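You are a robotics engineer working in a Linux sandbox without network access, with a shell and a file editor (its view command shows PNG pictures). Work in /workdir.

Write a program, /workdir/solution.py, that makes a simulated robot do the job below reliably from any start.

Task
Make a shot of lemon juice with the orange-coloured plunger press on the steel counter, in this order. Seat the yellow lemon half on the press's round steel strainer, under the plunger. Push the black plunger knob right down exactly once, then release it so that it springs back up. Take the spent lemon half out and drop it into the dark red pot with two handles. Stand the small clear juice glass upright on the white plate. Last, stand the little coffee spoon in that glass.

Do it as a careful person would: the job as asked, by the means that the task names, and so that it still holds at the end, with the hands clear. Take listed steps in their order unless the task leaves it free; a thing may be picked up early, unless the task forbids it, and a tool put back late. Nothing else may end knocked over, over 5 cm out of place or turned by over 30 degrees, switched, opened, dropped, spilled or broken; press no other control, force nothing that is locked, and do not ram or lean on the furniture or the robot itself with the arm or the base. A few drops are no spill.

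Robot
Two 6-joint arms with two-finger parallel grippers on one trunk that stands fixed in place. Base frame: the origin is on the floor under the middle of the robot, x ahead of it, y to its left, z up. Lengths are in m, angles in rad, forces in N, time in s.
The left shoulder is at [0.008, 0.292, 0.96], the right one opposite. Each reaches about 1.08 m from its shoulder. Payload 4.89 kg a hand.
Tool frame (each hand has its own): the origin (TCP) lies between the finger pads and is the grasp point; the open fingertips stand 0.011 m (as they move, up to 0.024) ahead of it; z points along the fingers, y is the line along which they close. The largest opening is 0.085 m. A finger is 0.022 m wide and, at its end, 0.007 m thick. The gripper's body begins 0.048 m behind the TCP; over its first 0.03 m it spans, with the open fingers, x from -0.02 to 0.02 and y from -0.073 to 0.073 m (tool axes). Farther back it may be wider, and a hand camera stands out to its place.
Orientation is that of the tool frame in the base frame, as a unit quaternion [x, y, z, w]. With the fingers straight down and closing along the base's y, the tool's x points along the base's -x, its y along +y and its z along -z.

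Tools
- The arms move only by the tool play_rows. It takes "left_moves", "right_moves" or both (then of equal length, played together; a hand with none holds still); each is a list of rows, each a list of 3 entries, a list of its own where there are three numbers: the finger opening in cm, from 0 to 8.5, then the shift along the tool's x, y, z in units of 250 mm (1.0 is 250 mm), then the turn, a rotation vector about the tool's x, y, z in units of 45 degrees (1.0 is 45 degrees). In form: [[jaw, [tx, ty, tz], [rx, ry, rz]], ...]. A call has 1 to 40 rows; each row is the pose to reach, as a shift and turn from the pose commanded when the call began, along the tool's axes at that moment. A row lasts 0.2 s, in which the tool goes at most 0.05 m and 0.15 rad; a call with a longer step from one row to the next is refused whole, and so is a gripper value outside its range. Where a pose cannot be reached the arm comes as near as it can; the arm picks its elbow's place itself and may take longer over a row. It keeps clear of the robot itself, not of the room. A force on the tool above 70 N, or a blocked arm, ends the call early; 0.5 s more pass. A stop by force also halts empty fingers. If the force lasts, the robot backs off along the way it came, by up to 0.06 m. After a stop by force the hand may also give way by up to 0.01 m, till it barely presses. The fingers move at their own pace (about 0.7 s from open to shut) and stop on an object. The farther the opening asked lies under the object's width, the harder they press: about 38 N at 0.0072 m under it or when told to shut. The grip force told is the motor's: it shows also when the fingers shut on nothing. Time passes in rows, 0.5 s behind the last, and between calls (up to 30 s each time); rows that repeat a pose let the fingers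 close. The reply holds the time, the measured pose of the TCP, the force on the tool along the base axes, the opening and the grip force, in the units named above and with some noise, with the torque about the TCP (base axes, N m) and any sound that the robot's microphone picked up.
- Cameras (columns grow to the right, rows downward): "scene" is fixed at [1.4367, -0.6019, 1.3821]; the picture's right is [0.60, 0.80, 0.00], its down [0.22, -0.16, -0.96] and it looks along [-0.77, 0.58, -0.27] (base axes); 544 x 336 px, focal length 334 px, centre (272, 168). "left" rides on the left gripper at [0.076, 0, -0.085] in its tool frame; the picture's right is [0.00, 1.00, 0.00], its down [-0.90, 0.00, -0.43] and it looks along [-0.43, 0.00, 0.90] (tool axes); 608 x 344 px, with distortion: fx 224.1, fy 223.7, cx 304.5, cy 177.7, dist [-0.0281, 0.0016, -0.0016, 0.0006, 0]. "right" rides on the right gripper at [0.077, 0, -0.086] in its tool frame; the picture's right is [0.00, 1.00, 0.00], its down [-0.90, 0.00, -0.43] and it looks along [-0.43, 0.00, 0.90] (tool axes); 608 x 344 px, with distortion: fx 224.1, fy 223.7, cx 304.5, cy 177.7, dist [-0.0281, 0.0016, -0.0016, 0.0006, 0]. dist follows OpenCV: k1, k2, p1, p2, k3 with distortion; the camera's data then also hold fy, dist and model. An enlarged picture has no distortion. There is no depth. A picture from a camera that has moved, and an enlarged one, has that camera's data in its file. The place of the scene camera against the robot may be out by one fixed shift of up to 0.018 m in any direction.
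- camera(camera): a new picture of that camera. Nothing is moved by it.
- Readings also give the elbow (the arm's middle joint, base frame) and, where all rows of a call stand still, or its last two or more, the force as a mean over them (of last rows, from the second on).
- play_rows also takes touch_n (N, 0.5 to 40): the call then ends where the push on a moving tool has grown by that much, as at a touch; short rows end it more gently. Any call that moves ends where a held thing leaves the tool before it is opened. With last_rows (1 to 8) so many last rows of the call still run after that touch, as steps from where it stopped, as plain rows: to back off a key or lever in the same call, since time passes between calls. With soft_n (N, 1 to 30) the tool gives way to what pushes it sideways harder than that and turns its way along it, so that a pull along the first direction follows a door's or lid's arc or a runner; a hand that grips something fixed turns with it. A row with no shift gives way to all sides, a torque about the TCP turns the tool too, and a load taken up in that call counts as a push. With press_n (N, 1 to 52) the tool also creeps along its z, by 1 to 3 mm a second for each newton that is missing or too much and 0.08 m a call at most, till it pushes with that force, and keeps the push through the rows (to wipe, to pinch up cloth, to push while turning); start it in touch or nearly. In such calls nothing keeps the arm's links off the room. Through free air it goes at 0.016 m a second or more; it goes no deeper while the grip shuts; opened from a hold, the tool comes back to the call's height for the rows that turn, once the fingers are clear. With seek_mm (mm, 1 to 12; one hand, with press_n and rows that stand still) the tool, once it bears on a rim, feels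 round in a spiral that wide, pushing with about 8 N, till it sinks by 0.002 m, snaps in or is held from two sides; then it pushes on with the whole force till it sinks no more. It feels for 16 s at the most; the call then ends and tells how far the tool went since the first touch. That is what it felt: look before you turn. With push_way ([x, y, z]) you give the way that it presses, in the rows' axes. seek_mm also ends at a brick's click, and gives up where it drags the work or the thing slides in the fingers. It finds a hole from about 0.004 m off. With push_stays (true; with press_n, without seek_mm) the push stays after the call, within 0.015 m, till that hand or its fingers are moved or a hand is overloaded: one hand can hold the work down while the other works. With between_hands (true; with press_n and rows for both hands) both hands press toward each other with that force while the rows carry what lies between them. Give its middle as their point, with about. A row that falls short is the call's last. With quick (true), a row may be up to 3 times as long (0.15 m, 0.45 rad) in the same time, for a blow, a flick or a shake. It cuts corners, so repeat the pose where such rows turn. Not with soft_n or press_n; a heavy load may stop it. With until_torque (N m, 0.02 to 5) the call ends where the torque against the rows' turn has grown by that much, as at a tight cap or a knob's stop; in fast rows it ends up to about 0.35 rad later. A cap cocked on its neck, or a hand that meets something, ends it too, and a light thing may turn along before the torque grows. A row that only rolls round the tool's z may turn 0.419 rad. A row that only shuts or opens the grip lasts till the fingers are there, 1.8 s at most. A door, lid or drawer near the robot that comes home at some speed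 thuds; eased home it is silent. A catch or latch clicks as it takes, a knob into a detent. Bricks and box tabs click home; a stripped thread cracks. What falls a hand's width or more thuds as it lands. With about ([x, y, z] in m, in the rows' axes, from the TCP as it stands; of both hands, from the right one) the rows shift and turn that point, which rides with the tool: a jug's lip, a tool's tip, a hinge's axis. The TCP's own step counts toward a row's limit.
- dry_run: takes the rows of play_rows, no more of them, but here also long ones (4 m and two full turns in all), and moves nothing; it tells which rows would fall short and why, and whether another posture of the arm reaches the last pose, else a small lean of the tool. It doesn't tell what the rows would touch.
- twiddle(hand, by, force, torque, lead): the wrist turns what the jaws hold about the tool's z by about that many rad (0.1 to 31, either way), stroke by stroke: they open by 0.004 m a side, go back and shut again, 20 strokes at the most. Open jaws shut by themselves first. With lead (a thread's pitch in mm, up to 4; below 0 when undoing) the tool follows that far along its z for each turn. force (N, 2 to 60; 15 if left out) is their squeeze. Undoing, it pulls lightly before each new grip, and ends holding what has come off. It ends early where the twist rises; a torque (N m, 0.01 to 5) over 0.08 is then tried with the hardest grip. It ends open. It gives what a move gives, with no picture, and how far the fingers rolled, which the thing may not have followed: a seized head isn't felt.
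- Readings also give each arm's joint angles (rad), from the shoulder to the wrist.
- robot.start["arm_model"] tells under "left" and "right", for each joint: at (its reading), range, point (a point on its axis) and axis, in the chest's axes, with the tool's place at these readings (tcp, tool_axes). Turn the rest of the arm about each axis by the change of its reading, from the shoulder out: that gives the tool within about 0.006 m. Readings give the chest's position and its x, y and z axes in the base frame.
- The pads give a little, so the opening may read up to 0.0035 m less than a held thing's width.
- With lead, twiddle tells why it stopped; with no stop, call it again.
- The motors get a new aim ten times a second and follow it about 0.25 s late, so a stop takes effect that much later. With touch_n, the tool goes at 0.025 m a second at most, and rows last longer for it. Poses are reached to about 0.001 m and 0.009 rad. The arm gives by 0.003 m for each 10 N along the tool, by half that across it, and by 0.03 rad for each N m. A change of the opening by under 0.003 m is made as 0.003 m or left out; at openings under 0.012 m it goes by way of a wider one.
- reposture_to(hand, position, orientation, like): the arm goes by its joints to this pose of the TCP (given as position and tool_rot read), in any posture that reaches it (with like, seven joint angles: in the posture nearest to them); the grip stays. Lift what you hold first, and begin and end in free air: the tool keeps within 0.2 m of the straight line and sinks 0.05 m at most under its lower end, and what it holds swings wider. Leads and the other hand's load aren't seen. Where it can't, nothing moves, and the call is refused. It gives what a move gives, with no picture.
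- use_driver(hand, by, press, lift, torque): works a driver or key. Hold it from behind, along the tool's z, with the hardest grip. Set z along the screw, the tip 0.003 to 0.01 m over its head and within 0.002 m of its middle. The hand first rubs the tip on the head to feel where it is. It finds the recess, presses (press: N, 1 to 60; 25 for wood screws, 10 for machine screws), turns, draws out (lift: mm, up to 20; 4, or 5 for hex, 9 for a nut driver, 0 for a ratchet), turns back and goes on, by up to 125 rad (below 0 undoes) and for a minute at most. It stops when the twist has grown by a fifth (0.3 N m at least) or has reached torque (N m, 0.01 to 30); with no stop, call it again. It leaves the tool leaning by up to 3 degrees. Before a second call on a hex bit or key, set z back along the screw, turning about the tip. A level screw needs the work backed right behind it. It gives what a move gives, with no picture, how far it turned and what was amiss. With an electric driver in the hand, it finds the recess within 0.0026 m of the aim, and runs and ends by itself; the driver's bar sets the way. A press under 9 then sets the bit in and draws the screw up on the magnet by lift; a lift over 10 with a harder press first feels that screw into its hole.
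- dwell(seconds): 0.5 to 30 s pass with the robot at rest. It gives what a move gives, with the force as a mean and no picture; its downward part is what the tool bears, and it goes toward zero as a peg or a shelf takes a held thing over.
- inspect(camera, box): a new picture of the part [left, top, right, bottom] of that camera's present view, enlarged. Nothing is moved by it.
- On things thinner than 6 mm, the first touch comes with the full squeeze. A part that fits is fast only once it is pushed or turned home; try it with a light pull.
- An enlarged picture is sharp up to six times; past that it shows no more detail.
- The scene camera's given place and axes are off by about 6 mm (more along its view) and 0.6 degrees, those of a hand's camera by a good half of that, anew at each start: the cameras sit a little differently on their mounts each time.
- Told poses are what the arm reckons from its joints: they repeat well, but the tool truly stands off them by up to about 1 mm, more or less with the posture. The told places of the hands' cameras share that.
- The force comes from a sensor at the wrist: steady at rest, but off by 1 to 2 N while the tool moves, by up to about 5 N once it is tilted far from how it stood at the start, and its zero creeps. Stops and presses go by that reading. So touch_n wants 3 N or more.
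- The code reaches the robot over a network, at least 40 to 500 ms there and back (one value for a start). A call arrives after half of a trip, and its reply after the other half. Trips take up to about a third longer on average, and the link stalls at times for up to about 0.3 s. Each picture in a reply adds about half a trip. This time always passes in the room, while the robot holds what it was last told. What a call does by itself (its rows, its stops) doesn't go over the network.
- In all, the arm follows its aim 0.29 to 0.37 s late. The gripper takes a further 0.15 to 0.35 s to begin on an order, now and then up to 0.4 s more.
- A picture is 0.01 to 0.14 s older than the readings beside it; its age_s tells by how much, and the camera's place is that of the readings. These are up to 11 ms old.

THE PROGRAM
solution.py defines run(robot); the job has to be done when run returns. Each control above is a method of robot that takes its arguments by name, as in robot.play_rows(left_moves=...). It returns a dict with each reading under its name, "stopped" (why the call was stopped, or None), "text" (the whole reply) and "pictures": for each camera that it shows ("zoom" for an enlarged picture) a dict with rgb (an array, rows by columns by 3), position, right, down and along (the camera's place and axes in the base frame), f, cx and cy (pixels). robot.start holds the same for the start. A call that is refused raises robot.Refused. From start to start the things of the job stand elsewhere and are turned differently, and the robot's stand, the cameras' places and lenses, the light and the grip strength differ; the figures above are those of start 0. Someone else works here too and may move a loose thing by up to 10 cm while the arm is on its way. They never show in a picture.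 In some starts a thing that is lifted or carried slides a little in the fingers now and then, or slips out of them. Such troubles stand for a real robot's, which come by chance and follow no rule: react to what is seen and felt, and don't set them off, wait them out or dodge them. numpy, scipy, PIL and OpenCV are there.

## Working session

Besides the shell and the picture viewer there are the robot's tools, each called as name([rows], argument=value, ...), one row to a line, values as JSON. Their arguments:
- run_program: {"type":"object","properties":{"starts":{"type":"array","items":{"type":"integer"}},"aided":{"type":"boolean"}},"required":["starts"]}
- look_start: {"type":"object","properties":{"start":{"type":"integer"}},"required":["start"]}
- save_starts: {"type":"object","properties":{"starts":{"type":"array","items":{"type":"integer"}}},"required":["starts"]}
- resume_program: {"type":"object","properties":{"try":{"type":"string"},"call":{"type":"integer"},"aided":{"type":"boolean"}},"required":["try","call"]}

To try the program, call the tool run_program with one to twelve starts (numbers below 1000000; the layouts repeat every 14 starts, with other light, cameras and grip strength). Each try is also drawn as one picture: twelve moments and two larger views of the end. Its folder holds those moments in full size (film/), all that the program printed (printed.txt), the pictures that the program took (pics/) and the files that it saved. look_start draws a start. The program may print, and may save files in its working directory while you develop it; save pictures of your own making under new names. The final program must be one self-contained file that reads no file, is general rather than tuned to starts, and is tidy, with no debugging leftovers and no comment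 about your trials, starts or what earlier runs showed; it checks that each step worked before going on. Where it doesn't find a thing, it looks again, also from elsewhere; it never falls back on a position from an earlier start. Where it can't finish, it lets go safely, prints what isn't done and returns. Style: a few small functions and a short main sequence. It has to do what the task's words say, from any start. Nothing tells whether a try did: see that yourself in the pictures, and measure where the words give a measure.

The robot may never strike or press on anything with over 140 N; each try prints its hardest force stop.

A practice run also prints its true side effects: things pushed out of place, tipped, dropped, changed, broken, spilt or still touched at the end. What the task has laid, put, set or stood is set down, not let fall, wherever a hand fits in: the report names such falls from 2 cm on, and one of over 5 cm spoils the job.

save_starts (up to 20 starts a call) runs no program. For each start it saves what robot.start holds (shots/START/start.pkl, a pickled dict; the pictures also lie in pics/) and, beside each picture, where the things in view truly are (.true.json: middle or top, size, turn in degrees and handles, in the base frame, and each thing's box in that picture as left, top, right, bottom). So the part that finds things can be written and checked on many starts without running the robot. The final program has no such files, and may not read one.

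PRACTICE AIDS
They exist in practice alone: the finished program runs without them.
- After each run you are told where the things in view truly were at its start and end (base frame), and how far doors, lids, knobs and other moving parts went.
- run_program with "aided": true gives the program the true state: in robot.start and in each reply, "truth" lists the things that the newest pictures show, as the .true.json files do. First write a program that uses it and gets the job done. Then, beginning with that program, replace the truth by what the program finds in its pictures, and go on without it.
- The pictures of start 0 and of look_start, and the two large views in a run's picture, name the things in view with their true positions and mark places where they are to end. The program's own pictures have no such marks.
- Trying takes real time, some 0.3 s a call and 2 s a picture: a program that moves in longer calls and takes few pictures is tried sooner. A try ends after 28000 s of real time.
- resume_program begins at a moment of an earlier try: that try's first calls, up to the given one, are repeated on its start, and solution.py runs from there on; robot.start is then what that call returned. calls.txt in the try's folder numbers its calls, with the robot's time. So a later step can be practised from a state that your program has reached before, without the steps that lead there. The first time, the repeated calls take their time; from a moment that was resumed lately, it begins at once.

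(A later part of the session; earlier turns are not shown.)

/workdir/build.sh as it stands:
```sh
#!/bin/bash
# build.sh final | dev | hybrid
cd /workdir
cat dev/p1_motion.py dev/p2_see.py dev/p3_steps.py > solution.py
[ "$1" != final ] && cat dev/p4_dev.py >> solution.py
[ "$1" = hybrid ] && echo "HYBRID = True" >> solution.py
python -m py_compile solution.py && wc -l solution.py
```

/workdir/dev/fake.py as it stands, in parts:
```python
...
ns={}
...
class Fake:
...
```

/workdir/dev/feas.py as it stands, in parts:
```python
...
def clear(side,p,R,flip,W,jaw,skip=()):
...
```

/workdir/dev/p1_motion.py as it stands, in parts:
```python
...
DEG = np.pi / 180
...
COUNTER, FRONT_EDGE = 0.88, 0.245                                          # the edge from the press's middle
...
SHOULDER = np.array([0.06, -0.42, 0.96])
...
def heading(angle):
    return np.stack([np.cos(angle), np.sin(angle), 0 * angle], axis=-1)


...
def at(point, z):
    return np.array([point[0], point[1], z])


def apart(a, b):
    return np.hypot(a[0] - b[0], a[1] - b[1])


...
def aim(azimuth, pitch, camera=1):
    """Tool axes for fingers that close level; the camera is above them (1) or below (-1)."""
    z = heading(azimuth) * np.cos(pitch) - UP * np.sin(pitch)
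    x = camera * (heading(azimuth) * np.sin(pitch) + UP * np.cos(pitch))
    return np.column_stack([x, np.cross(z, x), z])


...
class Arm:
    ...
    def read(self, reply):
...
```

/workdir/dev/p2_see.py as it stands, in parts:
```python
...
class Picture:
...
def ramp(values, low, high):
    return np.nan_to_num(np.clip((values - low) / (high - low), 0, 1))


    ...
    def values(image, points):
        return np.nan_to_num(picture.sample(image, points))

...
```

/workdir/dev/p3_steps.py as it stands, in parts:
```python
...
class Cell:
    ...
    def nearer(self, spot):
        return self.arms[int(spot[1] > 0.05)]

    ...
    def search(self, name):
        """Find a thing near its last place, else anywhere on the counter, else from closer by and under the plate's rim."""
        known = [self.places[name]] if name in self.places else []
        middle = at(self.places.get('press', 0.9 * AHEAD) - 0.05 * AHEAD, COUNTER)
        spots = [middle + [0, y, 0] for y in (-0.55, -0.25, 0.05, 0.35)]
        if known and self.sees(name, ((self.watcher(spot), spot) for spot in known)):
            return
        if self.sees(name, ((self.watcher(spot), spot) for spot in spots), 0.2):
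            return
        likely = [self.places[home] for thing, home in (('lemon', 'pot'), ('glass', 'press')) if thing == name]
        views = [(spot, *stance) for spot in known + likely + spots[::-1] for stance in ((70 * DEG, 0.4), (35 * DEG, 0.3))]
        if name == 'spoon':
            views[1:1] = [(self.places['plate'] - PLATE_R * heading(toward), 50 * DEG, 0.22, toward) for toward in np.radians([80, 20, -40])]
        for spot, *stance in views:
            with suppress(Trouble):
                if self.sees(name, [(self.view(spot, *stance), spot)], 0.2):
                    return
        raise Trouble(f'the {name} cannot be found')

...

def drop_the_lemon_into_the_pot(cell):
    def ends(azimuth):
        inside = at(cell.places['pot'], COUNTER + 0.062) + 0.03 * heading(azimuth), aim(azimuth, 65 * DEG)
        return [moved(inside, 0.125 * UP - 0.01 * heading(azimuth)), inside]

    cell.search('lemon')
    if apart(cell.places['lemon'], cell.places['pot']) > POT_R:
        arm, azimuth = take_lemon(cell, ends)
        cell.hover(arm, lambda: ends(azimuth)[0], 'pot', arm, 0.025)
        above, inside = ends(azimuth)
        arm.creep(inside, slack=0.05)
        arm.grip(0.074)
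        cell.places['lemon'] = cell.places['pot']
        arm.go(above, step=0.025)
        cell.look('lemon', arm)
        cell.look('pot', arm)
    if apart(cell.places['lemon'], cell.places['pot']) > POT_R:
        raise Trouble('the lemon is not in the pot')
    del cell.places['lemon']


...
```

run_program(starts=[225,226,227,228,229,230,231,232,233,234,235,236])

```text
start 225: the program ran to its end; ended at 406 s after 230 calls; force stops 0; side effects: none; picture: runs/047_start225/film.png
truly, at the start (base frame, m): lemon half middle [0.759, -0.177, 0.902], turned -158.0 degrees; citrus press strainer top [0.78, 0.04, 1.034], turned 90.0 degrees; citrus press plunger middle [0.78, 0.04, 1.193], slid to -0.0 (shut 0.0, open 0.086); enamel pot middle [0.698, 0.429, 0.94], turned 82.0 degrees; small glass middle [0.78, 0.04, 0.942], turned -90.0 degrees; serving platter middle [0.796, -0.162, 0.894], turned -158.0 degrees; coffee spoon middle [0.721, -0.457, 0.885], turned 160.0 degrees
truly, at the end (base frame, m): citrus press strainer top [0.78, 0.04, 1.034], turned 90.0 degrees; citrus press plunger middle [0.78, 0.04, 1.193], slid to -0.0 (shut 0.0, open 0.086); enamel pot middle [0.698, 0.429, 0.94], turned 82.0 degrees; small glass middle [0.794, -0.162, 0.939], turned -96.0 degrees; serving platter middle [0.796, -0.162, 0.894], turned -158.0 degrees; coffee spoon middle [0.8, -0.163, 0.95], turned -174.0 degrees; heat lamp switch middle [0.769, 0.35, 1.432], turned to -30.0 degrees (shut -30.0, open 30.0)
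truly, parts that move: citrus press plunger slides from 0 (shut) to 86 (open) mm: -0 at the start, -0 to 75.1 on the way, -0 at the end; heat lamp switch turns from -30 (shut) to 30 (open) degrees: -30 at the start, -30 to -30 on the way, -30 at the end; napkin drawer slides from 0 (shut) to 400 (open) mm: 0 at the start, 0 to 0 on the way, 0 at the end; alioli pump head slides from 0 (shut) to 30 (open) mm: -0 at the start, -0 to -0 on the way, -0 at the end; brava sauce pump head slides from 0 (shut) to 30 (open) mm: -0 at the start, -0 to -0 on the way, -0 at the end; roll drawer slides from 0 (shut) to 400 (open) mm: 0 at the start, 0 to 0 on the way, 0 at the end; toaster browning dial turns from 0 (shut) to 250 (open) degrees: 100 at the start, 100 to 100 on the way, 100 at the end; toaster lever slides from 0 (shut) to 76 (open) mm: -0 at the start, -0 to -0 on the way, -0 at the end

start 226: the program ran to its end; ended at 298 s after 171 calls; force stops 0; side effects: none; picture: runs/047_start226/film.png
truly, at the start (base frame, m): lemon half middle [0.759, -0.279, 0.902], turned -166.0 degrees; citrus press strainer top [0.88, -0.06, 1.034], turned 90.0 degrees; citrus press plunger middle [0.88, -0.06, 1.193], slid to -0.0 (shut 0.0, open 0.086); enamel pot middle [0.976, 0.323, 0.94], turned -74.0 degrees; small glass middle [0.902, -0.028, 0.942], turned 121.0 degrees; serving platter middle [0.798, -0.27, 0.894], turned -166.0 degrees; coffee spoon middle [0.875, -0.478, 0.885], turned 114.0 degrees
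truly, at the end (base frame, m): lemon half middle [0.884, -0.056, 1.043], turned -146.0 degrees; citrus press strainer top [0.88, -0.06, 1.034], turned 90.0 degrees; citrus press plunger middle [0.88, -0.06, 1.193], slid to -0.0 (shut 0.0, open 0.086); enamel pot middle [1.037, 0.369, 0.94], turned -74.0 degrees; small glass middle [0.884, -0.056, 0.942], turned 124.0 degrees; serving platter middle [0.798, -0.27, 0.894], turned -166.0 degrees; coffee spoon middle [0.875, -0.478, 0.885], turned 114.0 degrees; heat lamp switch middle [0.869, 0.25, 1.432], turned to -30.0 degrees (shut -30.0, open 30.0)
truly, parts that move: citrus press plunger slides from 0 (shut) to 86 (open) mm: -0 at the start, -0 to 75.8 on the way, -0 at the end; brava sauce pump head slides from 0 (shut) to 30 (open) mm: -0 at the start, -0 to -0 on the way, -0 at the end; napkin drawer slides from 0 (shut) to 400 (open) mm: 0 at the start, 0 to 0 on the way, 0 at the end; roll drawer slides from 0 (shut) to 400 (open) mm: 0 at the start, 0 to 0 on the way, 0 at the end; heat lamp switch turns from -30 (shut) to 30 (open) degrees: -30 at the start, -30 to -30 on the way, -30 at the end
drop the lemon into the pot: there is no clear way to reach it
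drop the lemon into the pot: there is no clear way to reach it
drop the lemon into the pot: there is no clear way to reach it
drop the lemon into the pot: there is no clear way to reach it
drop the lemon into the pot: there is no clear way to reach it
drop the lemon into the pot: there is no clear way to reach it
drop the lemon into the pot: there is no clear way to reach it
Not done: drop the lemon into the pot
Not done: stand the glass on the plate
Not done: stand the spoon in the glass

start 227: the program ran to its end; ended at 381 s after 217 calls; force stops 0; side effects: none; picture: runs/047_start227/film.png
truly, at the start (base frame, m): lemon half middle [0.807, -0.171, 0.902], turned 69.0 degrees; citrus press strainer top [0.83, -0.01, 1.034], turned 90.0 degrees; citrus press plunger middle [0.83, -0.01, 1.193], slid to -0.0 (shut 0.0, open 0.086); enamel pot middle [0.764, 0.302, 0.94], turned 142.0 degrees; small glass middle [0.83, -0.01, 0.942], turned -90.0 degrees; serving platter middle [0.793, -0.209, 0.894], turned 69.0 degrees; coffee spoon middle [0.702, -0.476, 0.885], turned 128.0 degrees
truly, at the end (base frame, m): citrus press strainer top [0.83, -0.01, 1.034], turned 90.0 degrees; citrus press plunger middle [0.83, -0.01, 1.193], slid to -0.0 (shut 0.0, open 0.086); enamel pot middle [0.764, 0.302, 0.94], turned 142.0 degrees; small glass middle [0.79, -0.218, 0.939], turned -88.0 degrees; serving platter middle [0.793, -0.209, 0.894], turned 69.0 degrees; coffee spoon middle [0.795, -0.216, 0.95], turned -173.0 degrees
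truly, parts that move: citrus press plunger slides from 0 (shut) to 86 (open) mm: -0 at the start, -0 to 75.8 on the way, -0 at the end; alioli pump head slides from 0 (shut) to 30 (open) mm: -0 at the start, -0 to -0 on the way, -0 at the end; napkin drawer slides from 0 (shut) to 400 (open) mm: 0 at the start, 0 to 0 on the way, 0 at the end; brava sauce pump head slides from 0 (shut) to 30 (open) mm: -0 at the start, -0 to -0 on the way, -0 at the end; roll drawer slides from 0 (shut) to 400 (open) mm: 0 at the start, 0 to 0 on the way, 0 at the end; toaster browning dial turns from 0 (shut) to 250 (open) degrees: 100 at the start, 100 to 100 on the way, 100 at the end; toaster lever slides from 0 (shut) to 76 (open) mm: -0 at the start, -0 to -0 on the way, -0 at the end

start 228: the program ran to its end; ended at 444 s after 243 calls; force stops 0; side effects: none; picture: runs/047_start228/film.png
truly, at the start (base frame, m): lemon half middle [0.711, -0.045, 0.902], turned 117.0 degrees; citrus press strainer top [0.83, 0.19, 1.034], turned 90.0 degrees; citrus press plunger middle [0.83, 0.19, 1.193], slid to -0.0 (shut 0.0, open 0.086); enamel pot middle [0.771, 0.507, 0.94], turned -55.0 degrees; small glass middle [0.787, 0.182, 0.942], turned -18.0 degrees; serving platter middle [0.729, -0.081, 0.894], turned 117.0 degrees; coffee spoon middle [0.776, -0.296, 0.885], turned 32.0 degrees
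truly, at the end (base frame, m): lemon half middle [0.803, 0.516, 0.894], turned 179.0 degrees; citrus press strainer top [0.83, 0.19, 1.034], turned 90.0 degrees; citrus press plunger middle [0.83, 0.19, 1.193], slid to -0.0 (shut 0.0, open 0.086); enamel pot middle [0.771, 0.507, 0.94], turned -55.0 degrees; small glass middle [0.727, -0.078, 0.939], turned -41.0 degrees; serving platter middle [0.729, -0.081, 0.894], turned 117.0 degrees; coffee spoon middle [0.738, -0.078, 0.953], turned -176.0 degrees
truly, parts that move: citrus press plunger slides from 0 (shut) to 86 (open) mm: -0 at the start, -0 to 74.6 on the way, -0 at the end; napkin drawer slides from 0 (shut) to 400 (open) mm: 0 at the start, 0 to 0 on the way, 0 at the end; brava sauce pump head slides from 0 (shut) to 30 (open) mm: -0 at the start, -0 to -0 on the way, -0 at the end; roll drawer slides from 0 (shut) to 400 (open) mm: 0 at the start, 0 to 0 on the way, 0 at the end; alioli pump head slides from 0 (shut) to 30 (open) mm: -0 at the start, -0 to -0 on the way, -0 at the end; toaster browning dial turns from 0 (shut) to 250 (open) degrees: 100 at the start, 100 to 100 on the way, 100 at the end; toaster lever slides from 0 (shut) to 76 (open) mm: -0 at the start, -0 to -0 on the way, -0 at the end

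start 229: the program ran to its end; ended at 450 s after 245 calls; force stops 0; side effects: none; picture: runs/047_start229/film.png
truly, at the start (base frame, m): lemon half middle [0.645, -0.24, 0.902], turned 168.0 degrees; citrus press strainer top [0.78, -0.06, 1.034], turned 90.0 degrees; citrus press plunger middle [0.78, -0.06, 1.193], slid to -0.0 (shut 0.0, open 0.086); enamel pot middle [0.686, 0.296, 0.94], turned -161.0 degrees; small glass middle [0.797, -0.025, 0.942], turned -26.0 degrees; serving platter middle [0.684, -0.248, 0.894], turned 168.0 degrees; coffee spoon middle [0.633, -0.498, 0.885], turned -159.0 degrees; heat lamp switch middle [0.769, 0.25, 1.432], turned to -30.0 degrees (shut -30.0, open 30.0)
truly, at the end (base frame, m): lemon half middle [0.715, 0.295, 0.894], turned -149.0 degrees; citrus press strainer top [0.78, -0.06, 1.034], turned 90.0 degrees; citrus press plunger middle [0.78, -0.06, 1.193], slid to -0.0 (shut 0.0, open 0.086); enamel pot middle [0.686, 0.296, 0.94], turned -161.0 degrees; small glass middle [0.689, -0.248, 0.939], turned -21.0 degrees; serving platter middle [0.684, -0.248, 0.894], turned 168.0 degrees; coffee spoon middle [0.702, -0.247, 0.953], turned 177.0 degrees; heat lamp switch middle [0.769, 0.25, 1.432], turned to -30.0 degrees (shut -30.0, open 30.0)
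truly, parts that move: citrus press plunger slides from 0 (shut) to 86 (open) mm: -0 at the start, -0 to 74.2 on the way, -0 at the end; heat lamp switch turns from -30 (shut) to 30 (open) degrees: -30 at the start, -30 to -30 on the way, -30 at the end; napkin drawer slides from 0 (shut) to 400 (open) mm: 0 at the start, 0 to 0 on the way, 0 at the end; brava sauce pump head slides from 0 (shut) to 30 (open) mm: -0 at the start, -0 to -0 on the way, -0 at the end; roll drawer slides from 0 (shut) to 400 (open) mm: 0 at the start, 0 to 0 on the way, 0 at the end; dish cupboard left door turns from 0 (shut) to 105 (open) degrees: 0 at the start, 0 to 0 on the way, 0 at the end

start 230: the program ran to its end; ended at 528 s after 250 calls; force stops 0; side effects: none; picture: runs/047_start230/film.png
truly, at the start (base frame, m): lemon half middle [0.881, -0.373, 0.902], turned 22.0 degrees; citrus press strainer top [0.93, -0.11, 1.034], turned 90.0 degrees; citrus press plunger middle [0.93, -0.11, 1.193], slid to -0.0 (shut 0.0, open 0.086); enamel pot middle [0.894, 0.209, 0.94], turned 175.0 degrees; small glass middle [0.946, -0.076, 0.942], turned 37.0 degrees; serving platter middle [0.844, -0.388, 0.894], turned 22.0 degrees; coffee spoon middle [0.832, -0.577, 0.885], turned -180.0 degrees
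truly, at the end (base frame, m): lemon half middle [0.915, 0.211, 0.897], turned 76.0 degrees; citrus press strainer top [0.93, -0.11, 1.034], turned 90.0 degrees; citrus press plunger middle [0.93, -0.11, 1.193], slid to -0.0 (shut 0.0, open 0.086); enamel pot middle [0.894, 0.209, 0.94], turned 175.0 degrees; small glass middle [0.83, -0.385, 0.939], turned 14.0 degrees; serving platter middle [0.844, -0.388, 0.894], turned 22.0 degrees; coffee spoon middle [0.835, -0.386, 0.95], turned 162.0 degrees
truly, parts that move: citrus press plunger slides from 0 (shut) to 86 (open) mm: -0 at the start, -0 to 75.5 on the way, -0 at the end; napkin drawer slides from 0 (shut) to 400 (open) mm: 0 at the start, 0 to 0 on the way, 0 at the end; brava sauce pump head slides from 0 (shut) to 30 (open) mm: -0 at the start, -0 to -0 on the way, -0 at the end; alioli pump head slides from 0 (shut) to 30 (open) mm: -0 at the start, -0 to -0 on the way, -0 at the end; roll drawer slides from 0 (shut) to 400 (open) mm: 0 at the start, 0 to 0 on the way, 0 at the end; toaster browning dial turns from 0 (shut) to 250 (open) degrees: 100 at the start, 100 to 100 on the way, 100 at the end; toaster lever slides from 0 (shut) to 76 (open) mm: -0 at the start, -0 to -0 on the way, -0 at the end

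start 231: the program ran to its end; ended at 448 s after 226 calls; force stops 0; side effects: none; picture: runs/047_start231/film.png
truly, at the start (base frame, m): lemon half middle [0.737, -0.219, 0.902], turned 106.0 degrees; citrus press strainer top [0.88, -0.06, 1.034], turned 90.0 degrees; citrus press plunger middle [0.88, -0.06, 1.193], slid to -0.0 (shut 0.0, open 0.086); enamel pot middle [0.796, 0.448, 0.94], turned 98.0 degrees; small glass middle [0.88, -0.06, 0.942], turned -90.0 degrees; serving platter middle [0.748, -0.258, 0.894], turned 106.0 degrees; coffee spoon middle [0.839, -0.545, 0.885], turned -131.0 degrees
truly, at the end (base frame, m): lemon half middle [0.822, 0.455, 0.898], turned 169.0 degrees; citrus press strainer top [0.88, -0.06, 1.034], turned 90.0 degrees; citrus press plunger middle [0.88, -0.06, 1.193], slid to -0.0 (shut 0.0, open 0.086); enamel pot middle [0.796, 0.448, 0.94], turned 98.0 degrees; small glass middle [0.747, -0.263, 0.939], turned -91.0 degrees; serving platter middle [0.748, -0.258, 0.894], turned 106.0 degrees; coffee spoon middle [0.755, -0.264, 0.951], turned 178.0 degrees
truly, parts that move: citrus press plunger slides from 0 (shut) to 86 (open) mm: -0 at the start, -0 to 75.4 on the way, -0 at the end; brava sauce pump head slides from 0 (shut) to 30 (open) mm: -0 at the start, -0 to -0 on the way, -0 at the end; napkin drawer slides from 0 (shut) to 400 (open) mm: 0 at the start, 0 to 0 on the way, 0 at the end; roll drawer slides from 0 (shut) to 400 (open) mm: 0 at the start, 0 to 0 on the way, 0 at the end; alioli pump head slides from 0 (shut) to 30 (open) mm: -0 at the start, -0 to -0 on the way, -0 at the end; toaster browning dial turns from 0 (shut) to 250 (open) degrees: 100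 at the start, 100 to 100 on the way, 100 at the end; toaster lever slides from 0 (shut) to 76 (open) mm: -0 at the start, -0 to -0 on the way, -0 at the end

start 232: the program ran to its end; ended at 463 s after 246 calls; force stops 0; side effects: none; picture: runs/047_start232/film.png
truly, at the start (base frame, m): lemon half middle [0.864, -0.049, 0.902], turned 79.0 degrees; citrus press strainer top [0.98, 0.09, 1.034], turned 90.0 degrees; citrus press plunger middle [0.98, 0.09, 1.193], slid to -0.0 (shut 0.0, open 0.086); enamel pot middle [0.898, 0.327, 0.94], turned 34.0 degrees; small glass middle [0.933, 0.098, 0.942], turned 11.0 degrees; serving platter middle [0.856, -0.088, 0.894], turned 79.0 degrees; coffee spoon middle [0.846, -0.351, 0.885], turned -83.0 degrees
truly, at the end (base frame, m): lemon half middle [0.926, 0.325, 0.895], turned 78.0 degrees; citrus press strainer top [0.98, 0.09, 1.034], turned 90.0 degrees; citrus press plunger middle [0.98, 0.09, 1.193], slid to -0.0 (shut 0.0, open 0.086); enamel pot middle [0.898, 0.327, 0.94], turned 34.0 degrees; small glass middle [0.846, -0.089, 0.939], turned -11.0 degrees; serving platter middle [0.856, -0.088, 0.894], turned 78.0 degrees; coffee spoon middle [0.852, -0.086, 0.95], turned -152.0 degrees
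truly, parts that move: citrus press plunger slides from 0 (shut) to 86 (open) mm: -0 at the start, -0 to 72.8 on the way, -0 at the end; napkin drawer slides from 0 (shut) to 400 (open) mm: 0 at the start, 0 to 0 on the way, 0 at the end; brava sauce pump head slides from 0 (shut) to 30 (open) mm: -0 at the start, -0 to -0 on the way, -0 at the end; roll drawer slides from 0 (shut) to 400 (open) mm: 0 at the start, 0 to 0 on the way, 0 at the end; dish cupboard left door turns from 0 (shut) to 105 (open) degrees: 0 at the start, 0 to 0 on the way, 0 at the end; alioli pump head slides from 0 (shut) to 30 (open) mm: -0 at the start, -0 to -0 on the way, -0 at the end

start 233: the program ran to its end; ended at 404 s after 229 calls; force stops 0; side effects: none; picture: runs/047_start233/film.png
truly, at the start (base frame, m): lemon half middle [0.896, -0.185, 0.902], turned -102.0 degrees; citrus press strainer top [0.83, 0.04, 1.034], turned 90.0 degrees; citrus press plunger middle [0.83, 0.04, 1.193], slid to -0.0 (shut 0.0, open 0.086); enamel pot middle [0.738, 0.29, 0.94], turned 166.0 degrees; small glass middle [0.83, 0.04, 0.942], turned -90.0 degrees; serving platter middle [0.904, -0.146, 0.894], turned -102.0 degrees; coffee spoon middle [0.793, -0.361, 0.885], turned -58.0 degrees
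truly, at the end (base frame, m): citrus press strainer top [0.83, 0.04, 1.034], turned 90.0 degrees; citrus press plunger middle [0.83, 0.04, 1.193], slid to -0.0 (shut 0.0, open 0.086); enamel pot middle [0.738, 0.29, 0.94], turned 166.0 degrees; small glass middle [0.899, -0.148, 0.939], turned -88.0 degrees; serving platter middle [0.904, -0.146, 0.894], turned -102.0 degrees; coffee spoon middle [0.904, -0.142, 0.951], turned -145.0 degrees; heat lamp switch middle [0.819, 0.35, 1.432], turned to -30.0 degrees (shut -30.0, open 30.0)
truly, parts that move: citrus press plunger slides from 0 (shut) to 86 (open) mm: -0 at the start, -0 to 75.2 on the way, -0 at the end; napkin drawer slides from 0 (shut) to 400 (open) mm: 0 at the start, 0 to 0 on the way, 0 at the end; alioli pump head slides from 0 (shut) to 30 (open) mm: -0 at the start, -0 to -0 on the way, -0 at the end; brava sauce pump head slides from 0 (shut) to 30 (open) mm: -0 at the start, -0 to -0 on the way, -0 at the end; roll drawer slides from 0 (shut) to 400 (open) mm: 0 at the start, 0 to 0 on the way, 0 at the end; dish cupboard left door turns from 0 (shut) to 105 (open) degrees: 0 at the start, 0 to 0 on the way, 0 at the end; heat lamp switch turns from -30 (shut) to 30 (open) degrees: -30 at the start, -30 to -30 on the way, -30 at the end

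start 234: the program ran to its end; ended at 426 s after 226 calls; force stops 0; side effects: none; picture: runs/047_start234/film.png
truly, at the start (base frame, m): lemon half middle [1.021, -0.218, 0.902], turned 9.0 degrees; citrus press strainer top [0.93, -0.01, 1.034], turned 90.0 degrees; citrus press plunger middle [0.93, -0.01, 1.193], slid to -0.0 (shut 0.0, open 0.086); enamel pot middle [0.866, 0.32, 0.94], turned -103.0 degrees; small glass middle [0.93, -0.01, 0.942], turned -90.0 degrees; serving platter middle [0.982, -0.225, 0.894], turned 9.0 degrees; coffee spoon middle [0.894, -0.508, 0.885], turned 38.0 degrees
truly, at the end (base frame, m): lemon half middle [0.897, 0.313, 0.894], turned 28.0 degrees; citrus press strainer top [0.93, -0.01, 1.034], turned 90.0 degrees; citrus press plunger middle [0.93, -0.01, 1.193], slid to -0.0 (shut 0.0, open 0.086); enamel pot middle [0.866, 0.32, 0.94], turned -103.0 degrees; small glass middle [0.982, -0.223, 0.939], turned -114.0 degrees; serving platter middle [0.982, -0.225, 0.894], turned 9.0 degrees; coffee spoon middle [0.994, -0.217, 0.954], turned -168.0 degrees
truly, parts that move: citrus press plunger slides from 0 (shut) to 86 (open) mm: -0 at the start, -0 to 74.9 on the way, -0 at the end; napkin drawer slides from 0 (shut) to 400 (open) mm: 0 at the start, 0 to 0 on the way, 0 at the end; alioli pump head slides from 0 (shut) to 30 (open) mm: -0 at the start, -0 to -0 on the way, -0 at the end; brava sauce pump head slides from 0 (shut) to 30 (open) mm: -0 at the start, -0 to -0 on the way, -0 at the end; roll drawer slides from 0 (shut) to 400 (open) mm: 0 at the start, 0 to 0 on the way, 0 at the end; toaster browning dial turns from 0 (shut) to 250 (open) degrees: 100 at the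 start, 100 to 100 on the way, 100 at the end; toaster lever slides from 0 (shut) to 76 (open) mm: -0 at the start, -0 to -0 on the way, -0 at the end

start 235: the program ran to its end; ended at 465 s after 249 calls; force stops 0; side effects: none; picture: runs/047_start235/film.png
truly, at the start (base frame, m): lemon half middle [0.696, -0.289, 0.902], turned 8.0 degrees; citrus press strainer top [0.78, 0.04, 1.034], turned 90.0 degrees; citrus press plunger middle [0.78, 0.04, 1.193], slid to -0.0 (shut 0.0, open 0.086); enamel pot middle [0.742, 0.428, 0.94], turned -82.0 degrees; small glass middle [0.797, 0.076, 0.942], turned -149.0 degrees; serving platter middle [0.656, -0.295, 0.894], turned 8.0 degrees; coffee spoon middle [0.584, -0.48, 0.884], turned 1.0 degrees
truly, at the end (base frame, m): lemon half middle [0.77, 0.423, 0.894], turned 67.0 degrees; citrus press strainer top [0.78, 0.04, 1.034], turned 90.0 degrees; citrus press plunger middle [0.78, 0.04, 1.193], slid to -0.0 (shut 0.0, open 0.086); enamel pot middle [0.742, 0.428, 0.94], turned -82.0 degrees; small glass middle [0.658, -0.295, 0.939], turned -174.0 degrees; serving platter middle [0.656, -0.295, 0.894], turned 8.0 degrees; coffee spoon middle [0.663, -0.298, 0.95], turned 154.0 degrees; heat lamp switch middle [0.769, 0.35, 1.432], turned to -30.0 degrees (shut -30.0, open 30.0)
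truly, parts that move: citrus press plunger slides from 0 (shut) to 86 (open) mm: -0 at the start, -0 to 75.2 on the way, -0 at the end; heat lamp switch turns from -30 (shut) to 30 (open) degrees: -30 at the start, -30 to -30 on the way, -30 at the end; napkin drawer slides from 0 (shut) to 400 (open) mm: 0 at the start, 0 to 0 on the way, 0 at the end; brava sauce pump head slides from 0 (shut) to 30 (open) mm: -0 at the start, -0 to -0 on the way, -0 at the end; alioli pump head slides from 0 (shut) to 30 (open) mm: -0 at the start, -0 to -0 on the way, -0 at the end; dish cupboard left door turns from 0 (shut) to 105 (open) degrees: 0 at the start, 0 to 0 on the way, 0 at the end; roll drawer slides from 0 (shut) to 400 (open) mm: 0 at the start, 0 to 0 on the way, 0 at the end; toaster browning dial turns from 0 (shut) to 250 (open) degrees: 100 at the start, 100 to 100 on the way, 100 at the end

start 236: the program ran to its end; ended at 492 s after 253 calls; force stops 0; side effects: none; picture: runs/047_start236/film.png
truly, at the start (base frame, m): lemon half middle [0.84, -0.114, 0.902], turned 82.0 degrees; citrus press strainer top [0.93, 0.09, 1.034], turned 90.0 degrees; citrus press plunger middle [0.93, 0.09, 1.193], slid to -0.0 (shut 0.0, open 0.086); enamel pot middle [0.957, 0.464, 0.94], turned -159.0 degrees; small glass middle [0.891, 0.097, 0.942], turned -109.0 degrees; serving platter middle [0.834, -0.154, 0.894], turned 82.0 degrees; coffee spoon middle [0.95, -0.474, 0.885], turned 89.0 degrees
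truly, at the end (base frame, m): lemon half middle [0.987, 0.466, 0.894], turned 94.0 degrees; citrus press strainer top [0.93, 0.09, 1.034], turned 90.0 degrees; citrus press plunger middle [0.93, 0.09, 1.193], slid to -0.0 (shut 0.0, open 0.086); enamel pot middle [0.957, 0.464, 0.94], turned -159.0 degrees; small glass middle [0.827, -0.157, 0.939], turned -136.0 degrees; serving platter middle [0.834, -0.154, 0.894], turned 82.0 degrees; coffee spoon middle [0.833, -0.157, 0.95], turned -169.0 degrees
truly, parts that move: citrus press plunger slides from 0 (shut) to 86 (open) mm: -0 at the start, -0 to 74.9 on the way, -0 at the end; napkin drawer slides from 0 (shut) to 400 (open) mm: 0 at the start, 0 to 0 on the way, 0 at the end; brava sauce pump head slides from 0 (shut) to 30 (open) mm: -0 at the start, -0 to -0 on the way, -0 at the end; alioli pump head slides from 0 (shut) to 30 (open) mm: -0 at the start, -0 to -0 on the way, -0 at the end; roll drawer slides from 0 (shut) to 400 (open) mm: 0 at the start, 0 to 0 on the way, 0 at the end; toaster browning dial turns from 0 (shut) to 250 (open) degrees: 100 at the start, 100 to 100 on the way, 100 at the end; toaster lever slides from 0 (shut) to 76 (open) mm: -0 at the start, -0 to -0 on the way, -0 at the end; toaster cancel button slides from 0 (shut) to 2 (open) mm: -0 at the start, -0 to -0 on the way, -0 at the end
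```

View /workdir/runs/047_start226/film.png

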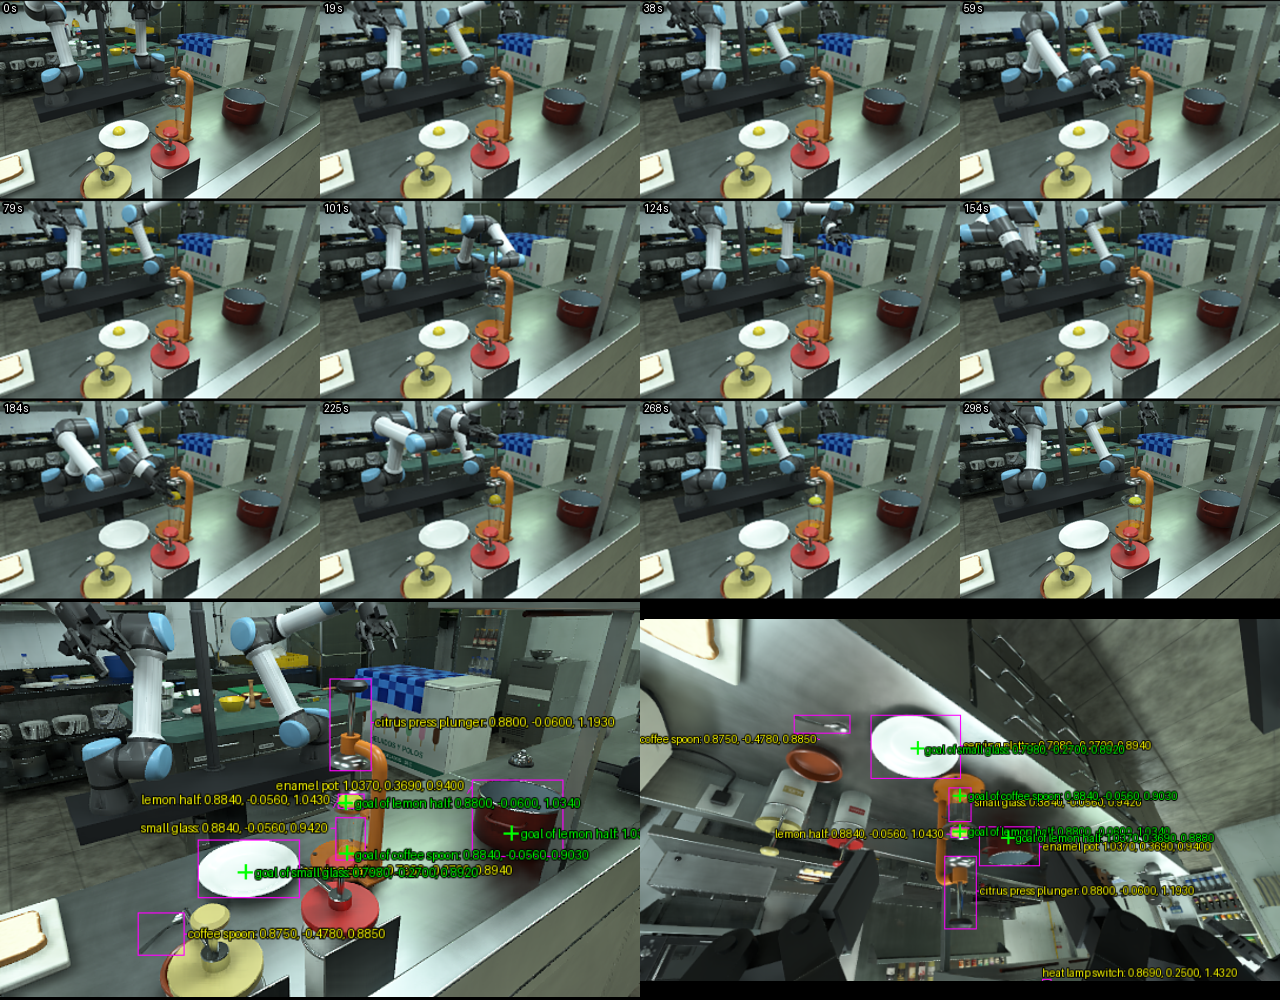

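```bash
cd /workdir; ls dev; cat dev/fake.py; for f in dev/fake_*.py dev/fake[0-9]*.py; do [ -f $f ] && echo "=== $f" && cat $f; done
```

```text
aided.py
base.py
collect.py
crop.py
ds.py
e1.py
e2.py
e3.py
ev.py
ev_up.py
exp_drop.py
exp_lemon.py
exp_lemon2.py
exp_lemon3.py
exp_spoon.py
exp_spoon2.py
exp_spoon3.py
exp_spoon4.py
exp_spoon5.py
exp_spoon6.py
fake.py
fake_slip.py
fake_spoon.py
feas.py
gl1.py
gl2.py
gl3.py
gl4.py
gl5.py
ju.py
kin.py
lem.py
lem2.py
motion.py
old
p1_motion.py
p2_aided.py
p2_see.py
p3_steps.py
p4_dev.py
plans_test.py
potcheck.py
raw.py
show.py
sp1.py
sp10.py
sp11.py
sp12.py
sp13.py
sp2.py
sp3.py
sp4.py
sp5.py
sp6.py
sp7.py
sp8.py
sp9.py
st1.py
st2.py
stats.py
t_cal.py
x1.py
"""Kinematic stand-in for the robot: checks plans offline with the true places."""
import sys, pickle, json, numpy as np, io, contextlib, time, os, re
from scipy.spatial.transform import Rotation as Rot
ns={}
exec(''.join(open(f'/workdir/dev/{f}.py').read() for f in ('p1_motion','p2_see','p3_steps','p4_dev')),ns)
ns['DUMP']=False
class Pic:
    def __init__(s,*a): s.eye=np.zeros(3)
def finder(name):
    def find(picture,spot,reach,places):
        t=ns['true_place'](name); return (2 if np.abs(t[:2]-spot[:2]).max()<reach else 0),t
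    return find
ns.update(Picture=Pic,camera_shift=lambda p:(1,np.zeros(3)),FINDERS={n:finder(n) for n in ns['NAMES']},find_press=finder('press'),find_glass=finder('glass'),has_juice=lambda *a:True,handle_shows=lambda *a:float(ns['TRUTH']['coffee spoon'].get('tilt',0)>45))
class Fake:
    class Refused(Exception): pass
    def __init__(s,i,jit=None):
        s.start=pickle.load(open(f'/workdir/shots/{i}/start.pkl','rb'))
        th={}
        for c in ['left','right','scene']:
            for t in json.load(open(f'/workdir/shots/{i}/pics/000_{c}.true.json'))['things']: th[t['name']]=t
        if jit: jit(th)
        s.th=th; s.start['truth']=list(th.values()); s.state=dict(s.start); s.k={a:ns['Arm'](s,a) for a in ('left','right')}; s.t=0; s.held=None; s.pics=0
    def put(s,side,p,R,q):
        a=s.k[side]; a.p,a.R,a.q=p,R,q; a.flipped=bool(q[4]<0)
        s.state.update({side+'_position':a.p,side+'_tool_rot':Rot.from_matrix(a.R).as_quat(),side+'_joint angles':np.insert(a.q,2,0),'t':s.t})
    def reposture_to(s,hand,position,orientation,like):
        s.t+=3.4; s.put(hand,np.array(position),Rot.from_quat(orientation).as_matrix(),np.delete(like,2)); return dict(s.state)
    def play_rows(s,left_moves=None,right_moves=None,**kw):
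        side='left' if left_moves else 'right'; a=s.k[side]; p0,R0=a.p,a.R; stopped=None
        for j,t,r in (left_moves or right_moves):
            p=p0+R0@np.array(t)*.25; R=R0@Rot.from_rotvec(np.array(r)*np.pi/4).as_matrix()
            assert np.linalg.norm(p-a.p)<=0.05 and Rot.from_matrix(a.R.T@R).magnitude()<=0.15
            q=a.inverse((p,R),a.flipped)
            if q is None: print('!!!unreachable',p.round(3)); q=a.q
            s.t+=max(.2,np.linalg.norm(p-a.p)/0.025*('touch_n' in kw)); s.put(side,p,R,q)
            if 'touch_n' in kw and j==0 and 1.29<p[2]<1.312: stopped='as much as was asked'; break
            if kw.get('touch_n')==4 and p[2]<0.955: stopped='as much as was asked'; break
        s.t+=.8
        if j<5 and s.held is None and s.state[side+'_gripper_width']>j/100+0.005:
            for n,w in (('small glass',0.059),('lemon half',0.052),('coffee spoon',0.011)):
                if np.linalg.norm(s.th[n]['centre']-a.p)<(0.075 if j==0 else 0.055) and j/100<w and s.held is None and (j==0)==(w<0.02) and j!=2.2: s.held=n,w,a.R.T@(s.th[n]['centre']-a.p),side; s.dir=a.R.T@ns['heading'](np.radians(s.th[n]['yaw']))
        if s.held and s.held[3]==side:
            n,w,d,_=s.held; c=a.p+a.R@d; t=s.th[n]; dz=c[2]-t['centre'][2]
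            s.th[n]=dict(t,centre=c.round(4).tolist(),foot_top_z=[z+dz for z in t['foot_top_z']],tilt=np.degrees(np.arcsin(abs((a.R@s.dir)[2]))),yaw=np.degrees(ns['bearing'](a.R@s.dir)))
            if j/100>w: s.held=None
        mine=s.held and s.held[3]==side
        s.state.update({side+'_gripper_width':s.held[1] if mine else j/100,side+'_grasp_force':20 if mine else 0})
        return dict(s.state,text='',stopped=stopped)
    def inspect(s,**k): s.pics+=1; return dict(pictures={'zoom':None},truth=list(s.th.values()))
    def dwell(s,**k): return dict(s.state)
os.makedirs('/tmp/fk',exist_ok=True); os.chdir('/tmp/fk')
def go(i,jit=None):
    f=Fake(i,jit); buf=io.StringIO(); t0=time.time(); ns['TRUTH'].clear()
    try:
        with contextlib.redirect_stdout(buf): ns['run'](f)
    except Exception as e:
        import traceback; traceback.print_exc()
    out=''
    for l in buf.getvalue().split('\n'):
        if l.startswith('=='): out+=' |'
        elif l and not l.startswith(('  t=','PIC','align')): out+=' '+re.sub(r' +',' ',l.replace('plan ','').replace('gaps ','').replace('right','R').replace('left','L').replace(' False','').replace(' True','f').replace('0.0','.0'))
    print(i,'cpu',round(time.time()-t0),'t',round(f.t),'pics',f.pics,out)
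if __name__=='__main__':
    for i in map(int,sys.argv[1:]): go(i)
=== dev/fake_slip.py
"""Things leave the fingers at a random row: does the recovery find its way?"""
import sys; sys.path.insert(0,'/workdir/dev')
from fake import *
rng=np.random.default_rng(int(sys.argv[1])); N=int(sys.argv[2]); bad=0
class Slip(Fake):
    def play_rows(s,left_moves=None,right_moves=None,**kw):
        side='left' if left_moves else 'right'; moves=left_moves or right_moves; a=s.k[side]
        if s.held and s.held[0]==s.what and s.held[3]==side and (s.what!='lemon half' or s.cell.pushed==s.spent) and s.left>0:
            s.left-=len(moves)
            if s.left<=0:
                Fake.play_rows(s,**{side+'_moves':moves[:max(1,len(moves)+s.left)]})
                if s.held:
                    t=s.th[s.what]; c=np.array(t['centre']); P=s.cell.places
                    z=ns['GRATE'] if ns['apart'](c,P['press'])<.05 else ns['ground'](c,P)[2]
                    for n,r in (('pot',.1),('glass',.0)):
                        d=ns['apart'](c,P[n])
                        if r-.03<d<r+.03: c[:2]=P[n][:2]+(c-P[n])[:2]/d*(r-.04 if d<r else r+.05)
                    s.th[s.what]=dict(t,centre=[c[0],c[1],z+.01],foot_top_z=[z,z+.02],tilt=0); s.held=None; s.where=a.p.round(2),c.round(2)[:2]
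                    s.state.update({side+'_gripper_width':0,side+'_grasp_force':0})
                    return dict(s.state,text='',stopped='left the tool')
                return dict(s.state,text='',stopped=None)
        return Fake.play_rows(s,left_moves,right_moves,**kw)
    def put(s,side,p,R,q):
        Fake.put(s,side,p,R,q)
        if s.where and s.cell.escaping:
            s.low=min(s.low,ns['distance'](s.k[side].forward(q)[2],s.cell.places).min()-.055,ns['distance'](p+ns['WITHOUT_FINGERS']@R.T,s.cell.places).min())
Cell=ns['Cell']; init,let_go=Cell.__init__,Cell.let_go
def init2(c,r): init(c,r); r.cell=c; c.escaping=False
def let_go2(c):
    c.escaping=True
    try: let_go(c)
    finally: c.escaping=False
Cell.__init__,Cell.let_go=init2,let_go2
for k in range(N):
    i=int(rng.integers(14)); f=Slip(i); f.what,f.spent,top=[('lemon half',False,60),('lemon half',True,55),('lemon half',True,55),('coffee spoon',True,55)][k%4]
    if len(sys.argv)>3: i=int(sys.argv[3]); f=Slip(i); f.what,f.spent='lemon half',True
    f.left=int(rng.integers(3,top)) if len(sys.argv)<4 else 20+4*k; f.where=None; f.low=1; ns['TRUTH'].clear(); buf=io.StringIO()
    with contextlib.redirect_stdout(buf): ns['run'](f)
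    L=[l for l in buf.getvalue().split('\n') if (': ' in l or '!!!' in l) and not l.startswith(('  t=','PIC'))]
    failed=any('Not done' in l for l in L); bad+=failed
    if failed or len(L)>1 or f.low<0.004: print(i,f.what[:6],f.spent,f.where,'gap %.3f'%f.low,'FAILED' if failed else '',[l.split(': ')[-1][:28] for l in L[1:4]],flush=True)
print('failed',bad,'of',N)
=== dev/fake_spoon.py
"""Plans for a spoon that lies near the glass."""
import sys; sys.path.insert(0,'/workdir/dev')
from fake import *
rng=np.random.default_rng(int(sys.argv[1])); bad=0; N=int(sys.argv[2])
for k in range(N):
    i=int(rng.integers(14)); info={}
    def jit(th):
        th['lemon half'].update(centre=[2,2,2]); pl=np.array(th['serving platter']['centre']); pr=np.array(th['citrus press strainer']['top'])
        th['small glass'].update(centre=[pl[0],pl[1],0.939],foot_top_z=[0.889,0.989])
        while True:
            c=pl[:2]+rng.uniform(-.15,.15,2); yaw=rng.uniform(-np.pi,np.pi); pts=c+np.linspace(-.06,.06,13)[:,None]*ns['heading'](yaw)[:2]
            if np.linalg.norm(pts-pl[:2],axis=1).min()>0.033 and np.linalg.norm(pts-pr[:2],axis=1).min()>0.09 and pts[:,0].min()>pr[0]-0.235 and pts[:,0].max()<pr[0]+0.15: break
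        z=ns['ground'](np.r_[pts[10],0],{'plate':pl})[2]
        th['coffee spoon'].update(centre=[*c,z+.005],yaw=np.degrees(yaw),foot_top_z=[z,z+.01])
        e=pts[1]-pl[:2]; info.update(along=round(e@ns['heading'](yaw)[:2]*1000),across=round(e@ns['heading'](yaw+np.pi/2)[:2]*1000),press=round(np.linalg.norm(pts[1]-pr[:2])*1000),yaw=round(np.degrees(yaw)))
    f=Fake(i,jit); ns['TRUTH'].clear(); ns['TRUTH'].update(f.th); buf=io.StringIO()
    with contextlib.redirect_stdout(buf):
        cell=ns['Cell'](f)
        for n in ('press','plate','pot','glass'): cell.places[n]=ns['true_place'](n)
        try:
            for a in cell.arms: cell.park(a)
            res='ok' if ns['attempt'](cell,ns['stand_the_spoon_in_the_glass']) else 'FAILED'; bad+=res!='ok'
        except ns['Trouble'] as t: res=str(t); bad+=1
    plans=[re.sub(r' +',' ',l[5:]) for l in buf.getvalue().split('\n') if l.startswith(('plan','!!!','stand'))][:5]
    if len(plans)!=2: print(i,info,res,plans)
print('failed',bad,'of',N)
```

```bash
cd /workdir; cat > dev/fake_moved.py <<'EOF'
"""fake_moved.py thing far layouts... : a thing stands up to `far` from its start, in eight directions."""
import sys; sys.path.insert(0,'/workdir/dev')
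from fake import *
what=ns['NAMES'][sys.argv[1]]; far=float(sys.argv[2]); bad=n=0
R={'enamel pot':.1,'serving platter':.107,'lemon half':.029,'small glass':.033,'coffee spoon':.02}
for i in map(int,sys.argv[3:]):
    for ang in range(0,360,45):
        d=far*ns['heading'](np.radians(ang+(i*13)%45-22)); ok=[True]
        def jit(th):
            pr=np.array(th['citrus press strainer']['top']); pl=np.array(th['serving platter']['centre']); c=np.array(th[what]['centre'])+d
            for name in [what]+['lemon half']*(what=='serving platter'):
                th[name]['centre']=(np.array(th[name]['centre'])+d).tolist()
            if c[0]-R[what]*.8<pr[0]-0.24 or c[0]+R[what]>pr[0]+0.29: ok[0]=False
            if what!='small glass' and ns['apart'](c,pr)<R[what]+0.08: ok[0]=False
            if what=='small glass' and (ns['apart'](c,pr+ns['POST'])<.055 or 0.06<ns['apart'](c,pr)<0.117): ok[0]=False
            for o in R:
                if o!=what and {o,what}!={'lemon half','serving platter'} and ns['apart'](c,th[o]['centre'])<R[o]+R[what]: ok[0]=False
            if what in ('lemon half','small glass'):
                z=ns['ground'](c,{'plate':pl,'press':pr})[2]; dz=z-th[what]['foot_top_z'][0]
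                th[what]['foot_top_z']=[v+dz for v in th[what]['foot_top_z']]; th[what]['centre'][2]+=dz
        f=Fake(i,jit)
        if not ok[0]: continue
        c=np.round(f.th[what]['centre'][:2],3); ns['TRUTH'].clear(); buf=io.StringIO(); n+=1
        with contextlib.redirect_stdout(buf): ns['run'](f)
        L=[l for l in buf.getvalue().split('\n') if (': ' in l or '!!!' in l) and not l.startswith(('  t=','PIC'))]
        failed=any('Not done' in l for l in L); bad+=failed
        if L: print(i,ang,c,'FAILED' if failed else 'ok',L[0],flush=True)
print(sys.argv[1],'failed',bad,'of',n)
EOF
./build.sh dev >/dev/null; (python dev/fake_moved.py pot 0.1 $(seq 0 13) > /tmp/m1 2>&1 & python dev/fake_moved.py plate 0.1 $(seq 0 13) > /tmp/m2 2>&1; wait); cat /tmp/m1 /tmp/m2; ./build.sh final
```

```text
2 45 [1.042 0.398] FAILED find the press: the pot cannot be found
2 270 [0.983 0.223] FAILED drop the lemon into the pot: there is no clear way to reach it
2 315 [1.051 0.257] FAILED find the press: the pot cannot be found
6 0 [0.992 0.228] FAILED drop the lemon into the pot: there is no clear way to reach it
6 315 [0.977 0.153] FAILED drop the lemon into the pot: there is no clear way to reach it
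7 90 [0.832 0.541] FAILED find the press: the pot cannot be found
7 135 [0.755 0.539] FAILED find the press: the pot cannot be found
8 0 [0.997 0.313] FAILED drop the lemon into the pot: there is no clear way to reach it
12 0 [1.057 0.462] FAILED drop the lemon into the pot: there is no clear way to reach it
12 45 [1.029 0.533] FAILED drop the lemon into the pot: there is no clear way to reach it
12 315 [1.026 0.392] FAILED drop the lemon into the pot: there is no clear way to reach it
13 0 [1.054 0.417] FAILED drop the lemon into the pot: there is no clear way to reach it
13 45 [1.01 0.48] FAILED drop the lemon into the pot: there is no clear way to reach it
13 315 [1.04  0.342] FAILED drop the lemon into the pot: there is no clear way to reach it
pot failed 14 of 94
9 0 [ 1.004 -0.137] FAILED find the press: the plate cannot be found
9 225 [ 0.84  -0.223] ok stand the spoon in the glass: the spoon has to be taken another way
9 315 [ 0.981 -0.21 ] FAILED find the press: the plate cannot be found
10 0 [ 1.077 -0.194] FAILED seat the lemon: the lemon cannot be found
10 315 [ 1.071 -0.27 ] FAILED seat the lemon: the lemon cannot be found
plate failed 4 of 54
1113 solution.py
```

```bash
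cd /workdir; for i in 1 2 3; do cp $(ls dev/p${i}_*.py | grep -v aided) dev/old/p${i}_047.py; done
python - <<'EOF'
def sub(path, old, new):
    s=open(path).read(); assert s.count(old)==1,(path,old,s.count(old)); open(path,'w').write(s.replace(old,new))
p='dev/p3_steps.py'
sub(p,'''def drop_the_lemon_into_the_pot(cell):
    def ends(azimuth):
        inside = at(cell.places['pot'], COUNTER + 0.062) + 0.03 * heading(azimuth), aim(azimuth, 65 * DEG)
''','''def drop_the_lemon_into_the_pot(cell):
    def ends(azimuth):
        """The hand reaches a far pot only if it lies flatter, and then stays higher."""
        pot = cell.places['pot']
        far = ramp(apart(pot, SHOULDER * cell.nearer(pot).mirror), 0.92, 1.02)
        inside = at(pot, COUNTER + 0.062 + 0.06 * far) + 0.03 * heading(azimuth), aim(azimuth, (65 - 33 * far) * DEG)
''')
sub(p,"for y in (-0.55, -0.25, 0.05, 0.35)]","for y in (-0.55, -0.25, 0.05, 0.4)]")
sub(p,"(('lemon', 'pot'), ('glass', 'press'))","(('lemon', 'pot'), ('lemon', 'plate'), ('glass', 'press'))")
# the sweep: things are moved after the first look round
s=open('dev/fake_moved.py').read()
s=s.replace("        f=Fake(i,jit)\n","        f=Fake(i,jit); moved_th=f.th; f.th=Fake(i).th; f.start['truth']=list(f.th.values()); MOVE[:]=[f,moved_th]\n")
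s=s.replace("c=np.round(f.th[what]['centre'][:2],3)","c=np.round(moved_th[what]['centre'][:2],3)")
s=s.replace("for i in map(int,sys.argv[3:]):","""MOVE=[]; _att=ns['attempt']
def att(cell,step):
    if step.__name__=='put_the_glass_under_the_spout': MOVE[0].th=MOVE[1]
    return _att(cell,step)
ns['attempt']=att
for i in map(int,sys.argv[3:]):""")
open('dev/fake_moved.py','w').write(s)
EOF
(python dev/fake_moved.py pot 0.1 $(seq 0 13) > /tmp/m1 2>&1 & python dev/fake_moved.py plate 0.1 $(seq 0 13) > /tmp/m2 2>&1; wait); cat /tmp/m1 /tmp/m2
```

```text
pot failed 0 of 94
9 0 [ 1.004 -0.137] FAILED stand the spoon in the glass: the way is not clear
9 225 [ 0.84  -0.223] ok stand the spoon in the glass: the spoon has to be taken another way
9 315 [ 0.981 -0.21 ] FAILED stand the spoon in the glass: the way is not clear
10 0 [ 1.077 -0.194] FAILED seat the lemon: there is no clear way to reach it
10 315 [ 1.071 -0.27 ] FAILED stand the spoon in the glass: the way is not clear
plate failed 4 of 54
```

```bash
cd /workdir; (python dev/fake_moved.py lemon 0.1 $(seq 0 13) > /tmp/m1 2>&1; python dev/fake_moved.py glass 0.1 $(seq 0 13) >> /tmp/m1 2>&1) & (python dev/fake_moved.py spoon 0.1 $(seq 0 13) > /tmp/m2 2>&1); wait; cat /tmp/m1 /tmp/m2
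```

```text
Still running in the background as job /tmp/bash_jobs.1000/0fa30bae6918 (pid 8082).
```

```bash
cat /tmp/m1 /tmp/m2
```

```text
10 0 [ 1.117 -0.187] FAILED seat the lemon: there is no clear way to reach it
lemon failed 1 of 102
0 45 [1.015 0.089] FAILED put the glass under the spout: there is no clear way to reach it
6 0 [ 1.044 -0.057] FAILED put the glass under the spout: there is no clear way to reach it
6 45 [1.002 0.007] FAILED put the glass under the spout: there is no clear way to reach it
glass failed 3 of 25
5 225 [ 0.56  -0.566] FAILED stand the spoon in the glass: the spoon cannot be found
9 45 [ 0.857 -0.284] ok stand the spoon in the glass: the spoon has to be taken another way
spoon failed 1 of 102
```

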